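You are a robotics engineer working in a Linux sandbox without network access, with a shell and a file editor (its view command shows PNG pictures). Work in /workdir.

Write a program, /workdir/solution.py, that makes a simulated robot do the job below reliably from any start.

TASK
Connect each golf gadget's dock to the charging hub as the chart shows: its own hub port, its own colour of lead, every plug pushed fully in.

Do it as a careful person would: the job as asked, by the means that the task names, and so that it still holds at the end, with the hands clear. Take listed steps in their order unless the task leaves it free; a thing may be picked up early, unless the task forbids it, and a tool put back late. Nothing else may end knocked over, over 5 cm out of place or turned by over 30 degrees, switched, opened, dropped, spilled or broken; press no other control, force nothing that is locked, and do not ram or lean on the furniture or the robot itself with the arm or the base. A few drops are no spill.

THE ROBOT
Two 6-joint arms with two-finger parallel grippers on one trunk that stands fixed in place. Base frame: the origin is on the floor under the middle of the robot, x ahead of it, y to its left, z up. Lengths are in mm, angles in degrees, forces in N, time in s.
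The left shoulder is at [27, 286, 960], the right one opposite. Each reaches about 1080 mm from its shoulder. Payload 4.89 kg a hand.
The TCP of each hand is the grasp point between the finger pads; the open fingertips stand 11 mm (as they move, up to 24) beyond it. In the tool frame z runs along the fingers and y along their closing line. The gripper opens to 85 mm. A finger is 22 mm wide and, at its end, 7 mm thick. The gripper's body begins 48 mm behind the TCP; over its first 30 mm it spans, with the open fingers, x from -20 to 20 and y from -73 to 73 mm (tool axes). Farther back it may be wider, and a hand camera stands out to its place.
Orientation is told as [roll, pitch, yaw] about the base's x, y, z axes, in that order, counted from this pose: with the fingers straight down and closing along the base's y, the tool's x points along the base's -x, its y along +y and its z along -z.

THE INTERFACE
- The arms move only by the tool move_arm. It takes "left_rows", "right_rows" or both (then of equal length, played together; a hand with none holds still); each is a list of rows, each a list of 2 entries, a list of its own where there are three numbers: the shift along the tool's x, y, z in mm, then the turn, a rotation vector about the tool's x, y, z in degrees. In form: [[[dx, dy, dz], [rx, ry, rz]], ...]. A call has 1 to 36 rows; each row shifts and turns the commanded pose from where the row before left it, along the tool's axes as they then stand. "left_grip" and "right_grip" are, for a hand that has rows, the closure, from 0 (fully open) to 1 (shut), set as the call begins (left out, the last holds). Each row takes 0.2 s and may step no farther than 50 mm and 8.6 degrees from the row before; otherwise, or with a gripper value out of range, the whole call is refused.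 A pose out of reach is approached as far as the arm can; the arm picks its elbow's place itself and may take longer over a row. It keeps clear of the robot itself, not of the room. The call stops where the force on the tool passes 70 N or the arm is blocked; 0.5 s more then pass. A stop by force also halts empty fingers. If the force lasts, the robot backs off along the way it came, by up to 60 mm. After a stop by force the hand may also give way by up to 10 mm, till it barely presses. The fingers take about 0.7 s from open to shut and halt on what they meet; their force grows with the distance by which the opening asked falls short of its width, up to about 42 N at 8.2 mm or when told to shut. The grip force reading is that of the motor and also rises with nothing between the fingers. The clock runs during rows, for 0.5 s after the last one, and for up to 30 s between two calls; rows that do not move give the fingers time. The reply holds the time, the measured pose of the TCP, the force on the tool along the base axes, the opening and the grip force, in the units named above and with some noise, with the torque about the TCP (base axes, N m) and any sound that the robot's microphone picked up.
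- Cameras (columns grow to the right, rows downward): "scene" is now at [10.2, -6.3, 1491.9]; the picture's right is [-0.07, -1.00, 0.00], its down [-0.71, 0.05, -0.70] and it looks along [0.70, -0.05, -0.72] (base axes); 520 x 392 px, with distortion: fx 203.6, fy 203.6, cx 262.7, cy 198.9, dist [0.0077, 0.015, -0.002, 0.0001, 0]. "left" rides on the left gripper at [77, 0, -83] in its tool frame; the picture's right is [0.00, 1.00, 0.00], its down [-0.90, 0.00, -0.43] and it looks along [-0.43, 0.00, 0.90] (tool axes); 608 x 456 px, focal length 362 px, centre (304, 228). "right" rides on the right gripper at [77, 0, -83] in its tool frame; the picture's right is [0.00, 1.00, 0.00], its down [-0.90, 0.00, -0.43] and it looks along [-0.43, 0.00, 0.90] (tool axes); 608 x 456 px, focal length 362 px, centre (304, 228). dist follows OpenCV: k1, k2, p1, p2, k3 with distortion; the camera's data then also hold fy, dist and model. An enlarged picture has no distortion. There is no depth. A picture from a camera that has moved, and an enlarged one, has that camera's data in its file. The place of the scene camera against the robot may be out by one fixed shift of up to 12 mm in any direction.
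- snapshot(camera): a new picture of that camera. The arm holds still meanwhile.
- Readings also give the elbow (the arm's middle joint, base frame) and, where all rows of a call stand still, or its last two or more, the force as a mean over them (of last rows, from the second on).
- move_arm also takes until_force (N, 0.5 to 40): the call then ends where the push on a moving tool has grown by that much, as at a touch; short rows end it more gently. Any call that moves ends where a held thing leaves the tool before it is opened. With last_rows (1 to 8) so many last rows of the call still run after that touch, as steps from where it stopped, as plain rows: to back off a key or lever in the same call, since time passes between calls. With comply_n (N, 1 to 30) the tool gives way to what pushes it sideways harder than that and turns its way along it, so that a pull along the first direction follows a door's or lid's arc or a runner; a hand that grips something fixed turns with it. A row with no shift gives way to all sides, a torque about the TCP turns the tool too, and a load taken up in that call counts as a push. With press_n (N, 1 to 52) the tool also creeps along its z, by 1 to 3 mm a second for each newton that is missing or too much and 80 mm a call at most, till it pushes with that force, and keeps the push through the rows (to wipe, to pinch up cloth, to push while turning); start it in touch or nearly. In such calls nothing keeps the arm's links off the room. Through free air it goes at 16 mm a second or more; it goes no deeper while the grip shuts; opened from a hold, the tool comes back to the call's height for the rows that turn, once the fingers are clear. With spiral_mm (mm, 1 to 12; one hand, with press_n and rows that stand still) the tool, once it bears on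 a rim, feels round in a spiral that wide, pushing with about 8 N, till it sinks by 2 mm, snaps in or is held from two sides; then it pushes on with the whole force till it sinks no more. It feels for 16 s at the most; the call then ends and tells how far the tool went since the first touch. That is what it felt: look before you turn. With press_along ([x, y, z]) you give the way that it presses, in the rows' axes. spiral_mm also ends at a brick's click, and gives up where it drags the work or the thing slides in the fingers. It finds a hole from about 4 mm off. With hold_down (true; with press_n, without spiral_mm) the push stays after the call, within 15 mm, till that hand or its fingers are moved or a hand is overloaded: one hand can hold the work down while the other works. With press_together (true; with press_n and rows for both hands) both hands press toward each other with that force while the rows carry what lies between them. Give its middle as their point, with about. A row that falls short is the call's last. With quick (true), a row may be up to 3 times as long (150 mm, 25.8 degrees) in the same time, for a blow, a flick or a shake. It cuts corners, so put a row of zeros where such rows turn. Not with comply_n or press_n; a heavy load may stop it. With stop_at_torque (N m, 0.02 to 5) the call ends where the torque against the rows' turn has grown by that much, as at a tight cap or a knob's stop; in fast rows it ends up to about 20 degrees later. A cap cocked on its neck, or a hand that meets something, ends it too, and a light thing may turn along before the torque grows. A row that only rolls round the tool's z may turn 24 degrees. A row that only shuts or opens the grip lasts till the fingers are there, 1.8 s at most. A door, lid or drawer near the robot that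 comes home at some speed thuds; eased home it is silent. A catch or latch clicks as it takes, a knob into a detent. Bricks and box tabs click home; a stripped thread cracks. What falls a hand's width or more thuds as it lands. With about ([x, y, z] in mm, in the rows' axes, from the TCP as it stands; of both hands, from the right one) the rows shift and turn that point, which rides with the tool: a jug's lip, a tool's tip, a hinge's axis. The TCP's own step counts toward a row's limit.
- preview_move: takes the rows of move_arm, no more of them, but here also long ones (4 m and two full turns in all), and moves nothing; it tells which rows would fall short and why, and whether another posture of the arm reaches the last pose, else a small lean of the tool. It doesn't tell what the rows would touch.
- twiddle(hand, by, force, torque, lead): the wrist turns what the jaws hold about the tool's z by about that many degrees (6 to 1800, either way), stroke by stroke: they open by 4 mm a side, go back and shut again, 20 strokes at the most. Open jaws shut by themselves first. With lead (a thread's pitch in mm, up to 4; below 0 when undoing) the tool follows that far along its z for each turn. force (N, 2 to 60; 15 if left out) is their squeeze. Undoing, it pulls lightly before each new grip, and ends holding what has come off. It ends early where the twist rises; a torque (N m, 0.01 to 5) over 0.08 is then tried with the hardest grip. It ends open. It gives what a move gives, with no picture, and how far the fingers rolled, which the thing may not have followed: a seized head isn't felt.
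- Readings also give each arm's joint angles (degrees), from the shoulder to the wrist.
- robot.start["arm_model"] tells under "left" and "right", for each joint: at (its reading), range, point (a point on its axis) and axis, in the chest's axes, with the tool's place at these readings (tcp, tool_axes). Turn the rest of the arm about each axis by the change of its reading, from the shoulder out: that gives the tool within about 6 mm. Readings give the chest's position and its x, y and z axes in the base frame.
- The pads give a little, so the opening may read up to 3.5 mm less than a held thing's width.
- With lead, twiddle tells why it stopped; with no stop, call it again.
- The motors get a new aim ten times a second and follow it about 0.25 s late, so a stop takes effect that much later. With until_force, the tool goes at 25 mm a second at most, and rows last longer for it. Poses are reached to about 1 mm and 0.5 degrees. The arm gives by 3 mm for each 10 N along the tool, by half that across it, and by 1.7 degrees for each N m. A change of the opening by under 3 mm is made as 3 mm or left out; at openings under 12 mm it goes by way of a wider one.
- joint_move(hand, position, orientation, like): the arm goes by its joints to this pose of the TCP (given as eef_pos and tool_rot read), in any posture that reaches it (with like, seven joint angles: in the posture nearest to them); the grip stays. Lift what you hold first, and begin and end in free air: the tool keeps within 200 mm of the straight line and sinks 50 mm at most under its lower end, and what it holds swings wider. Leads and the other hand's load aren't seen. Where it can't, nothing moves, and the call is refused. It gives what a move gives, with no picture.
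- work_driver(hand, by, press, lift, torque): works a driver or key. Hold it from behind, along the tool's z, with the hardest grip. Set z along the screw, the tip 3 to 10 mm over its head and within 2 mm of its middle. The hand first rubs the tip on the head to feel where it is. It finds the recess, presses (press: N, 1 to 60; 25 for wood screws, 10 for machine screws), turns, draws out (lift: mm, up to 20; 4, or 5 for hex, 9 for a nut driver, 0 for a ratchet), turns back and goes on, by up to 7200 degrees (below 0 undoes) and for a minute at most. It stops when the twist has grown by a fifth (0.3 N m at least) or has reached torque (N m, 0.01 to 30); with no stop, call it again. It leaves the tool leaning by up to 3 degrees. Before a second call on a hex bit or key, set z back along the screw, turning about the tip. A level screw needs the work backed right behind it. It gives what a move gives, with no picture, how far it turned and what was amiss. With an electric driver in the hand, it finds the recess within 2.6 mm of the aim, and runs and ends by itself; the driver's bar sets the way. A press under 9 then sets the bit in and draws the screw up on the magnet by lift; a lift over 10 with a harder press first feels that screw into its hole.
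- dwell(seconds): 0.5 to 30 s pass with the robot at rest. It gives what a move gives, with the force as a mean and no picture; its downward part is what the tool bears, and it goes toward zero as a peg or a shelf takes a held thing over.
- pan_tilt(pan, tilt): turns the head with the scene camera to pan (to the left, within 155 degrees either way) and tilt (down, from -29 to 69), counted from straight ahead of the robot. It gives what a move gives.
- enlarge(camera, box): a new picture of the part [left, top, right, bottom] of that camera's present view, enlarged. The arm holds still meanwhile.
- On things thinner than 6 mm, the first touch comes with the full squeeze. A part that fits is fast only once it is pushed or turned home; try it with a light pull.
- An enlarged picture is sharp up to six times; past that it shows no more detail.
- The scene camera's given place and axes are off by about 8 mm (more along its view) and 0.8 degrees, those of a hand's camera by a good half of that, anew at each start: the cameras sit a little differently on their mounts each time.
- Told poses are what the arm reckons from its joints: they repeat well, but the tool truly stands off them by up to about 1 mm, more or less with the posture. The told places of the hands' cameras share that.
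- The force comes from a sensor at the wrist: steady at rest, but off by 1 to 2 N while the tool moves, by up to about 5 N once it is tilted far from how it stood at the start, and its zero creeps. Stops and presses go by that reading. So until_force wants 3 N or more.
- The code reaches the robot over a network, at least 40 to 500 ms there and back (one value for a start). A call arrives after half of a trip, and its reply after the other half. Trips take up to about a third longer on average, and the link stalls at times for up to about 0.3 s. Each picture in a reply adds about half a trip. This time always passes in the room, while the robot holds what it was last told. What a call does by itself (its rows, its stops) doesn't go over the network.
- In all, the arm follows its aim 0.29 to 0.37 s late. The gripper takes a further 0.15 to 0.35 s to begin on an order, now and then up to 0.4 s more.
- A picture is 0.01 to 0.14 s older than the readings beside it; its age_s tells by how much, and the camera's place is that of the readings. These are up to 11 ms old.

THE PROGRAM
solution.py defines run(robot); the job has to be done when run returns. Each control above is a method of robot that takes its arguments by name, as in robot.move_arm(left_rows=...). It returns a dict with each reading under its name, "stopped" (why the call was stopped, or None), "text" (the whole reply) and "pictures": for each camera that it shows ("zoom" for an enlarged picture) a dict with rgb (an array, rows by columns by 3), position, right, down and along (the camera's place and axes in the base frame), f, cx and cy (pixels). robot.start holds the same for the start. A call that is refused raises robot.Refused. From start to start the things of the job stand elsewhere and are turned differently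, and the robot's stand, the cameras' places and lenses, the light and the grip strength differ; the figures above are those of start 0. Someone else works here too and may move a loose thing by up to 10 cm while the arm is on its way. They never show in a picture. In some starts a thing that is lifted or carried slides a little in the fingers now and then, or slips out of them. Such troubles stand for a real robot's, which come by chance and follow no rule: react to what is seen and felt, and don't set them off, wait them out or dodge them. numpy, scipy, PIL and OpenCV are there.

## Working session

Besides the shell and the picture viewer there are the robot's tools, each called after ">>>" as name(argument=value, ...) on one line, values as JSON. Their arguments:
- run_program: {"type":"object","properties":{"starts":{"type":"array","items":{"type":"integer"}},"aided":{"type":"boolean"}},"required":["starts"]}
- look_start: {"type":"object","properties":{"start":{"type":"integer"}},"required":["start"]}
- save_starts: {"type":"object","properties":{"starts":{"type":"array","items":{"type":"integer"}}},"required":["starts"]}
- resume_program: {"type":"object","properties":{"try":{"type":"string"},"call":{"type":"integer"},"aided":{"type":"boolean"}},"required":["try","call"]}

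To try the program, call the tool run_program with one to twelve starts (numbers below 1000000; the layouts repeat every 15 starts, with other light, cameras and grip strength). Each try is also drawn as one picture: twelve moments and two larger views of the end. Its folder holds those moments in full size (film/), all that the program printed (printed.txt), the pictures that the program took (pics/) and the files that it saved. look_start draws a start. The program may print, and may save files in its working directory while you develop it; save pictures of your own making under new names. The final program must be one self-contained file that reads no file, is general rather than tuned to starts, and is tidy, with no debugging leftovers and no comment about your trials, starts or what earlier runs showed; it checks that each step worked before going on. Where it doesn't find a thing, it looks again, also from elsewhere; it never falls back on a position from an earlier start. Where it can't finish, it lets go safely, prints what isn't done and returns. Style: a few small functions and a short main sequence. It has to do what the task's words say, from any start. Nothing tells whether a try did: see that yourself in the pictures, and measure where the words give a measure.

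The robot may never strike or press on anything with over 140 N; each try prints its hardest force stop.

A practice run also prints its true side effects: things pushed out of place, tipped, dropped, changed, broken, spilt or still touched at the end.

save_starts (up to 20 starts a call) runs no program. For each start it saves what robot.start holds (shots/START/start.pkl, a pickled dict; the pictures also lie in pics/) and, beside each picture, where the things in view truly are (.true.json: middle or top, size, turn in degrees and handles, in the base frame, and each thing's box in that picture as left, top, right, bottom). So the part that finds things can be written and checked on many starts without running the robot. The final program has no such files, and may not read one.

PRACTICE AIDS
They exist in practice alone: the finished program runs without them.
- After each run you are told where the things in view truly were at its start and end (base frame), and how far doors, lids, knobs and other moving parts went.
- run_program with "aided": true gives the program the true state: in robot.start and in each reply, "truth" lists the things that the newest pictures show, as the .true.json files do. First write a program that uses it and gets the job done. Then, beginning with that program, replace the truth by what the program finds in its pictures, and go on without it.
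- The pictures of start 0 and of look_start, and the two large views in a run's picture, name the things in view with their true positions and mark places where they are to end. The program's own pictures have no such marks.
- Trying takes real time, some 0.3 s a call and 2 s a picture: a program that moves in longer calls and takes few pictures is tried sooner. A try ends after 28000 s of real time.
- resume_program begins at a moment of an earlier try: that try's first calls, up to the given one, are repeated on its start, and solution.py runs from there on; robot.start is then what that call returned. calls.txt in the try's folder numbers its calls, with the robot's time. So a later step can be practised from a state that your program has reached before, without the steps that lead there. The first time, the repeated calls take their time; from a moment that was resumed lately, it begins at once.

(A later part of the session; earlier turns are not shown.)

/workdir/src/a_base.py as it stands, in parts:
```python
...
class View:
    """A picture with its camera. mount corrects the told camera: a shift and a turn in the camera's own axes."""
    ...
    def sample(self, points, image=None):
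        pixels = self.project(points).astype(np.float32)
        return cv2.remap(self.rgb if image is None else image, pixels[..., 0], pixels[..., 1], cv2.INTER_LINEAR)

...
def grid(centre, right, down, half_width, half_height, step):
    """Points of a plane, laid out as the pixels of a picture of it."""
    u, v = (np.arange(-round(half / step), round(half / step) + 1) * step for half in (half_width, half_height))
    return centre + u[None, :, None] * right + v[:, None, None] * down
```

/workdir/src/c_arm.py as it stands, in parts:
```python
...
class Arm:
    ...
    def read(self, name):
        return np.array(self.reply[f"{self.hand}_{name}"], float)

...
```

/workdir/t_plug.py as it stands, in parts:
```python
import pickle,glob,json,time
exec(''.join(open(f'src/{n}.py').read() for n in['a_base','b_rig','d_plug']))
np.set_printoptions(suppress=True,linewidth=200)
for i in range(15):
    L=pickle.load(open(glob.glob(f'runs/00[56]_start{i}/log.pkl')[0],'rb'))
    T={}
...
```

```bash
cd /workdir && ls runs/009_start0 runs/009_start0/pics runs/009_start0/film; ls v | head -50; cat mont.py; tail -30 runs/009_start0/debug.txt | cut -c1-220
```

```text
runs/009_start0:
calls.txt
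debug.txt
film
film.png
pics
printed.txt
solution.py

runs/009_start0/film:
00_0s.png
01_6s.png
02_19s.png
03_32s.png
04_46s.png
05_64s.png
06_78s.png
07_89s.png
08_100s.png
09_111s.png
10_125s.png
11_135s.png

runs/009_start0/pics:
000_left.json
000_left.png
000_right.json
000_right.png
000_scene.json
000_scene.png
004_scene.json
004_scene.png
005_zoom.json
005_zoom.png
008_left.json
008_left.png
010_left.json
010_left.png
013_left.json
013_left.png
015_left.json
015_left.png
018_left.json
018_left.png
020_left.json
020_left.png
024_right.json
024_right.png
027_right.json
027_right.png
029_right.json
029_right.png
032_right.json
032_right.png
034_right.json
034_right.png
036_right.json
036_right.png
041_left.json
041_left.png
047_left.json
047_left.png
049_left.json
049_left.png
052_left.json
052_left.png
053_scene.json
053_scene.png
054_zoom.json
054_zoom.png
060_left.json
060_left.png
098_left.json
098_left.png
100_left.json
100_left.png
102_left.json
102_left.png
105_zoom.json
105_zoom.png
a.png
b.png
import sys,cv2,numpy as np,os
def mont(files,out,cols=3,flip=False,size=(608,456)):
    ims=[]
    for f in files:
        im=cv2.imread(f)
        if flip: im=im[::-1,::-1]
        im=cv2.resize(im,size,interpolation=cv2.INTER_AREA if im.shape[1]>size[0] else cv2.INTER_CUBIC)
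        cv2.putText(im,os.path.basename(f)[:-4],(5,18),0,0.55,(0,0,255),2); ims.append(im)
    while len(ims)%cols: ims.append(np.zeros_like(ims[0]))
    cv2.imwrite(out,np.vstack([np.hstack(ims[i:i+cols]) for i in range(0,len(ims),cols)]))
if __name__=='__main__':
    a=sys.argv[1:]; flip='-f' in a; a=[x for x in a if x!='-f']
    cols=3
    if a[0].startswith('-c'): cols=int(a[0][2:]); a=a[1:]
    mont(a[1:],a[0],cols,flip)
left_joint angles: [20.5, 47.5, 0.0, 80.0, 135.0, 93.4, 20.1]
left_elbow: [351.0, 303.9, 1247.0]
right_eef_pos: [479.8, -600.9, 1076.3]
right_tool_rot: [0.0, -0.2, 0.3]
right_wrist_force: [0.3, 0.8, 0.1]
right_mean force: [0.3, 0.83, 0.06]
right_ft_torque: [-0.09, 0.06, 0.01]
right_opening: 85.2
right_grip_force: 0.0
right_joint angles: [-40.4, -6.6, 0.0, 106.1, 99.6, 89.8, -40.6]
right_elbow: [26.9, -382.7, 1381.8]
left joints allow a turn about the tool's z of: [190.0, -150.0]
chest position: [-1.1, 0.2, 960.0]
chest axes: [[1.0, 0.0, 0.0011], [0.0, 1.0, -0.0001], [-0.0011, 0.0001, 1.0]]
head pan, tilt: [-3.7, 45.7]
  #79 snapshot {'camera': 'left'}
red plug [656.0, 246.0, 746.0] -170.0 90
red plug [725.0, 44.0, 761.0] 90.0 90
  #80 t=128 l 3 {'left_grip': 0.67} [724.2, 43.6, 783.0] [0.6, -8.2, -0.2] F [0.0, 1.1, -0.4] w 27.6  
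  #81 snapshot {'camera': 'left'}
red plug [656.0, 246.0, 746.0] -170.0 90
red plug [725.0, 44.0, 761.0] 90.0 90
  #82 t=130 l 2  [725.2, 44.2, 841.5] [-0.1, -10.2, -0.1] F [0.1, 1.2, -0.6] w 27.6  
  #83 snapshot {'camera': 'left'}
red plug [656.0, 246.0, 746.0] -170.0 90
red plug [725.0, 44.0, 761.0] 90.0 90
  #84 t=135 l 21  [480.6, 599.9, 1080.9] [0.1, 0.0, -0.1] F [0.3, -0.2, 0.6] w 27.6  
  #85 enlarge {'camera': 'scene', 'box': [162, 125, 341, 259]}
red plug [656.0, 246.0, 746.0] -170.0 90
red plug [725.0, 44.0, 761.0] 90.0 90
```

View /workdir/start0/pics/000_scene.png

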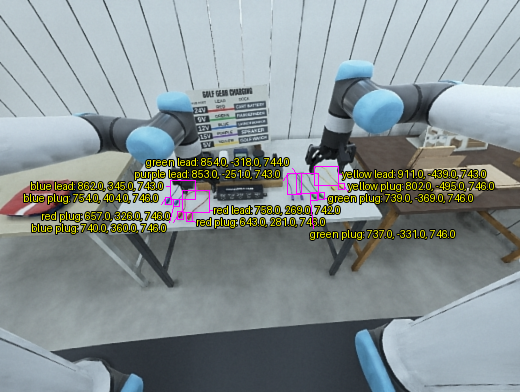

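```bash
cd /workdir && python3 mont.py -f -c2 v/m1.png runs/009_start0/pics/008_left.png runs/009_start0/pics/060_left.png runs/009_start0/pics/100_left.png runs/009_start0/pics/049_left.png
cat > t_top.py <<'E'
import pickle,glob,json,time
exec(''.join(open(f'src/{n}.py').read() for n in['a_base','b_rig','d_plug']))
ims=[]
for i in range(15):
    L=pickle.load(open(glob.glob(f'runs/00[56]_start{i}/log.pkl')[0],'rb'))
    g=grid(np.array([810,0,744.]),np.array([0,-1.,0]),np.array([-1.,0,0]),700,230,2.2)
    a,b=View(L[3]).sample(g),View(L[4]).sample(g)
    im=np.where(g[...,1:2]>0,a,b).copy()
    cv2.putText(im,str(i),(5,20),0,0.7,(255,0,0),2)
    ims.append(im)
ims.append(ims[0]*0)
cv2.imwrite('v/top_a.png',np.vstack([np.hstack(ims[k:k+2]) for k in range(0,8,2)])[...,::-1])
cv2.imwrite('v/top_b.png',np.vstack([np.hstack(ims[k:k+2]) for k in range(8,16,2)])[...,::-1])
E
python3 t_top.py
```

```text
(no output)
```

View /workdir/v/m1.png

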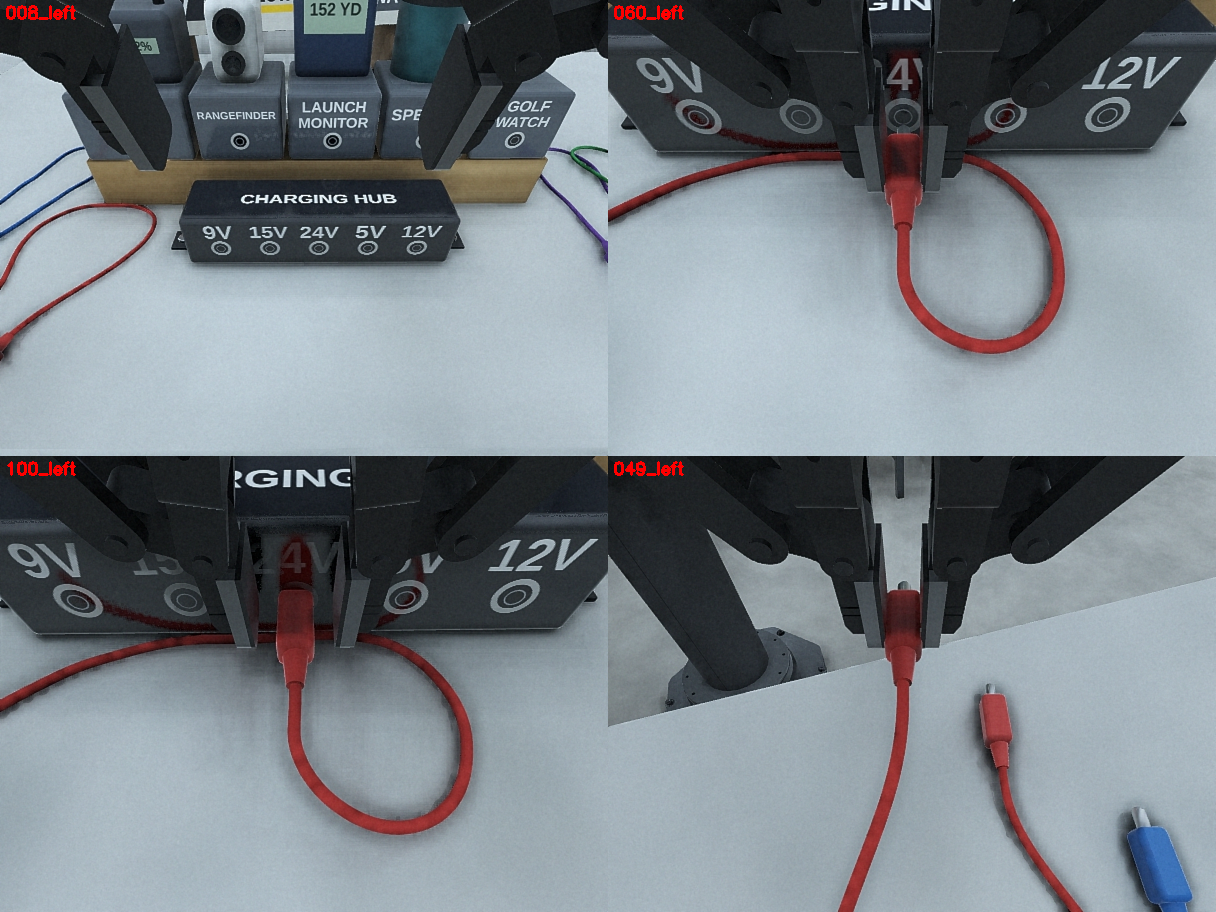

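View /workdir/v/top_a.png

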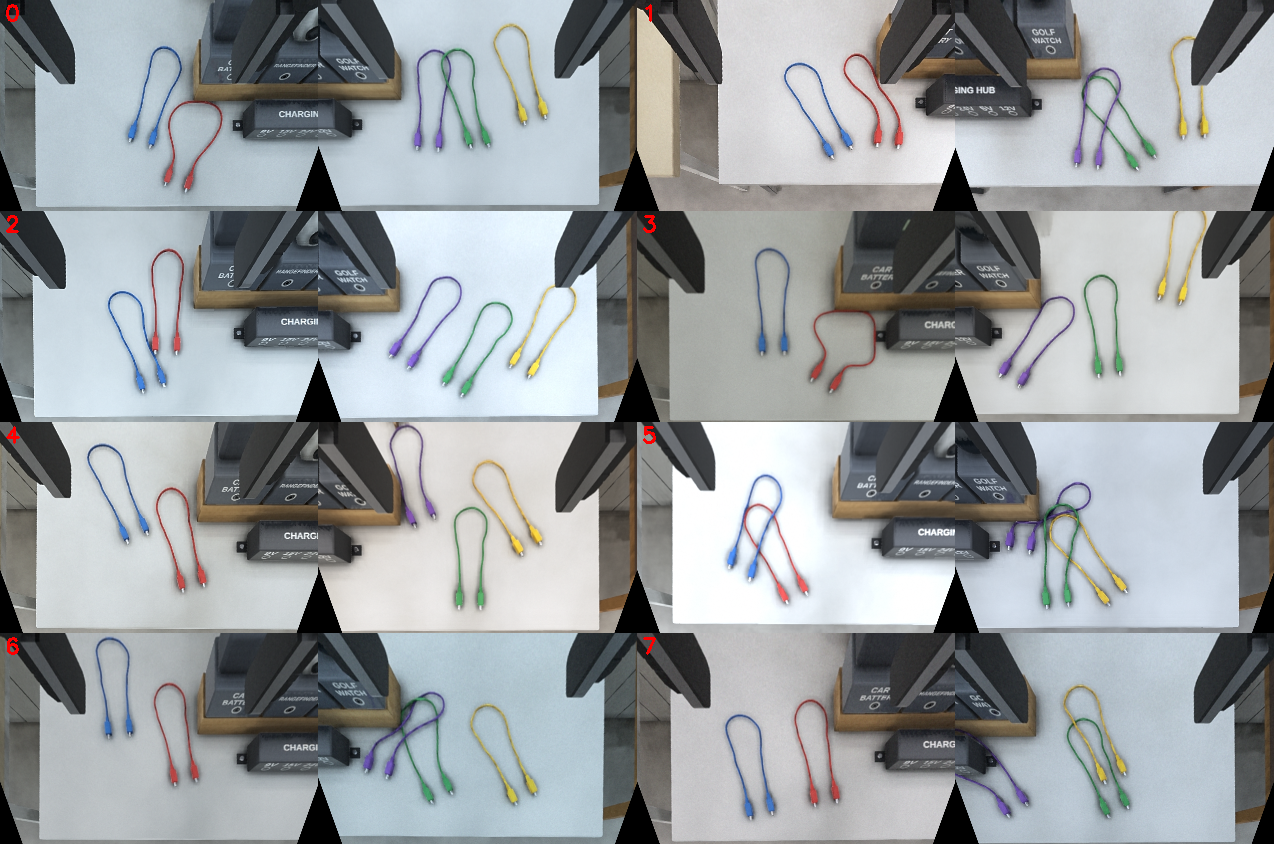

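View /workdir/v/top_b.png

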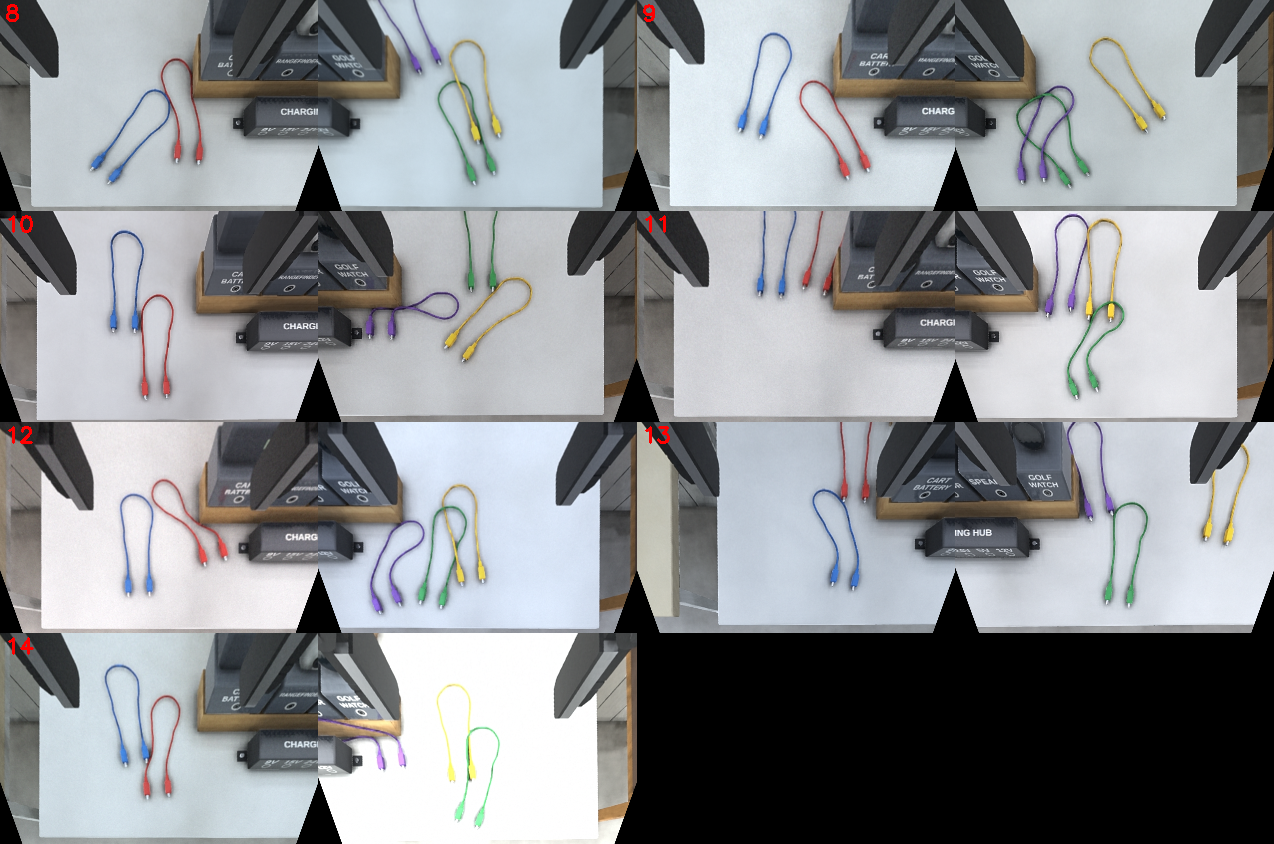

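```bash
cd /workdir && grep -E "^  #(5[0-9]|6[0-9]|7[0-8]) " runs/009_start0/debug.txt | cut -c1-170; python3 - <<'E'
import json
for i in range(15):
    for t in json.load(open(f'shots/{i}/pics/000_scene.true.json'))['things']:
        if 'plug' not in t['name'] and 'lead' not in t['name']: print(i,{k:v for k,v in t.items() if k!='box'})
E
cat runs/009_start0/pics/060_left.json; cat runs/009_start0/pics/054_zoom.json
```

```text
  #50 t=86 l 3  [709.1, 44.0, 782.5] [0.2, -10.4, -0.1] F [-0.2, 1.0, -0.2] w 12.8  
  #51 t=87 l 3  [709.9, 44.2, 782.5] [0.2, -10.4, -0.1] F [0.3, 1.6, -0.4] w 12.8  
  #52 t=89 l 3  [711.1, 44.1, 782.2] [0.2, -10.4, -0.1] F [0.2, 1.5, -0.4] w 12.8  
  #53 t=90 l 3  [712.1, 44.0, 782.4] [0.2, -10.4, -0.1] F [-0.2, 1.5, -0.1] w 12.8  
  #54 t=92 l 3  [712.7, 43.9, 782.1] [0.2, -10.3, -0.2] F [-0.8, 1.3, -0.3] w 12.8  
  #55 t=93 l 3  [713.9, 43.8, 782.8] [0.1, -10.5, -0.2] F [-0.8, 1.2, 1.8] w 12.8  
  #56 t=94 l 3  [714.5, 43.8, 783.0] [0.2, -10.3, -0.1] F [-1.5, 1.5, 0.3] w 12.8  
  #57 t=96 l 3  [715.9, 43.7, 783.0] [0.2, -10.4, -0.1] F [-3.9, 2.0, 2.2] w 12.8  
  #58 t=97 l 3  [716.2, 43.7, 783.0] [0.2, -10.3, -0.1] F [-4.1, 2.5, 2.3] w 12.8  
  #59 t=98 l 3  [717.0, 43.9, 783.0] [0.2, -10.3, -0.1] F [-5.2, 2.6, 2.9] w 12.8  
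  #60 t=100 l 3  [717.5, 43.7, 782.9] [0.2, -10.2, -0.1] F [-6.6, 2.9, 2.9] w 12.8  
  #61 t=101 l 3  [718.5, 43.7, 783.0] [0.3, -10.1, -0.1] F [-8.1, 3.2, 3.7] w 12.8  
  #62 t=103 l 3  [719.0, 43.6, 783.0] [0.3, -10.1, -0.1] F [-9.1, 3.2, 4.0] w 12.8  
  #63 t=104 l 3  [720.4, 43.6, 783.0] [0.3, -10.1, -0.1] F [-8.4, 3.3, 3.8] w 12.8  
  #64 t=106 l 3  [720.9, 43.6, 783.0] [0.3, -10.1, -0.1] F [-8.4, 3.3, 4.0] w 12.8  
  #65 t=107 l 3  [722.1, 43.5, 783.0] [0.3, -10.1, -0.1] F [-8.7, 3.3, 3.9] w 12.8  ['heard: snap']
  #66 t=108 l 3  [722.7, 43.8, 783.1] [0.3, -10.1, -0.1] F [-9.5, 3.7, 3.8] w 12.8  
  #67 t=110 l 3  [722.8, 43.8, 783.2] [0.3, -9.9, -0.1] F [-13.5, 4.5, 4.5] w 12.8  
  #68 t=111 l 3  [722.8, 43.8, 783.2] [0.4, -9.8, -0.2] F [-17.1, 5.1, 4.9] w 12.8  
  #69 t=113 l 3  [722.8, 43.8, 783.2] [0.3, -9.8, -0.2] F [-19.7, 3.2, 5.5] w 12.8  
  #70 t=114 l 3  [722.8, 43.8, 783.2] [0.3, -9.7, -0.2] F [-23.0, 4.0, 6.1] w 12.8  
  #71 t=116 l 3  [722.9, 43.8, 783.3] [0.4, -9.6, -0.2] F [-25.7, 4.5, 6.5] w 12.8  
  #72 t=117 l 3  [722.9, 43.8, 783.3] [0.4, -9.4, -0.2] F [-28.5, 4.9, 7.1] w 12.8  
  #73 t=118 l 3  [723.0, 43.8, 783.3] [0.4, -9.2, -0.2] F [-31.1, 5.4, 7.8] w 12.8  
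  #74 t=120 l 3  [723.2, 43.8, 783.3] [0.5, -9.0, -0.2] F [-33.9, 6.2, 8.3] w 12.8  
  #75 t=121 l 3  [723.4, 43.6, 783.0] [0.5, -8.8, -0.2] F [-36.4, 6.5, 8.6] w 12.8  
  #76 t=122 l 3  [723.5, 43.5, 783.0] [0.5, -8.8, -0.2] F [-36.7, 6.6, 8.8] w 12.8  
  #77 t=124 l 3  [723.7, 43.5, 783.0] [0.5, -8.5, -0.2] F [-38.7, 7.1, 9.3] w 12.8  
  #78 t=125 l 3  [724.2, 43.5, 783.0] [0.6, -8.2, -0.2] F [-40.7, 7.2, 9.7] w 12.8  
{"position": [616.3, 43.4, 851.7], "right": [0.0011, 1.0, 0.0042], "down": [0.8152, -0.0034, 0.5793], "along": [0.5793, 0.0028, -0.8152], "f": 362.1, "cx": 304.0, "cy": 228.0, "age_s": 0.053}{"position": [10.2, -6.3, 1491.9], "right": [-0.0654, -0.9979, 0.0], "down": [-0.7147, 0.0468, -0.6979], "along": [0.6964, -0.0456, -0.7162], "f": 592.9, "cx": 292.3, "cy": 215.3, "age_s": 0.042}
```

```bash
cd /workdir && python3 - <<'E'
import json,glob
seen=set()
for f in sorted(glob.glob('shots/*/pics/*.true.json')):
    for t in json.load(open(f))['things']:
        if 'plug' not in t['name'] and 'lead' not in t['name']: print(f,{k:v for k,v in t.items() if k!='box'})
E
grep -ih chart runs/00[56]_start*/printed.txt | head; cat > t_ch.py <<'E'
import pickle,glob,cv2,numpy as np
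ims=[]
for i in (0,1,7,13):
    L=pickle.load(open(glob.glob(f'runs/00[56]_start{i}/log.pkl')[0],'rb'))
    ims.append(L[2]['rgb'][...,::-1]); print(L[2]['rgb'].shape,L[2]['f'])
cv2.imwrite('v/ch.png',np.vstack([np.hstack(ims[:2]),np.hstack(ims[2:])]))
E
python3 t_ch.py
```

```text
(392, 520, 3) 736.6
(392, 520, 3) 745.9
(392, 520, 3) 738.4
(392, 520, 3) 738.3
```

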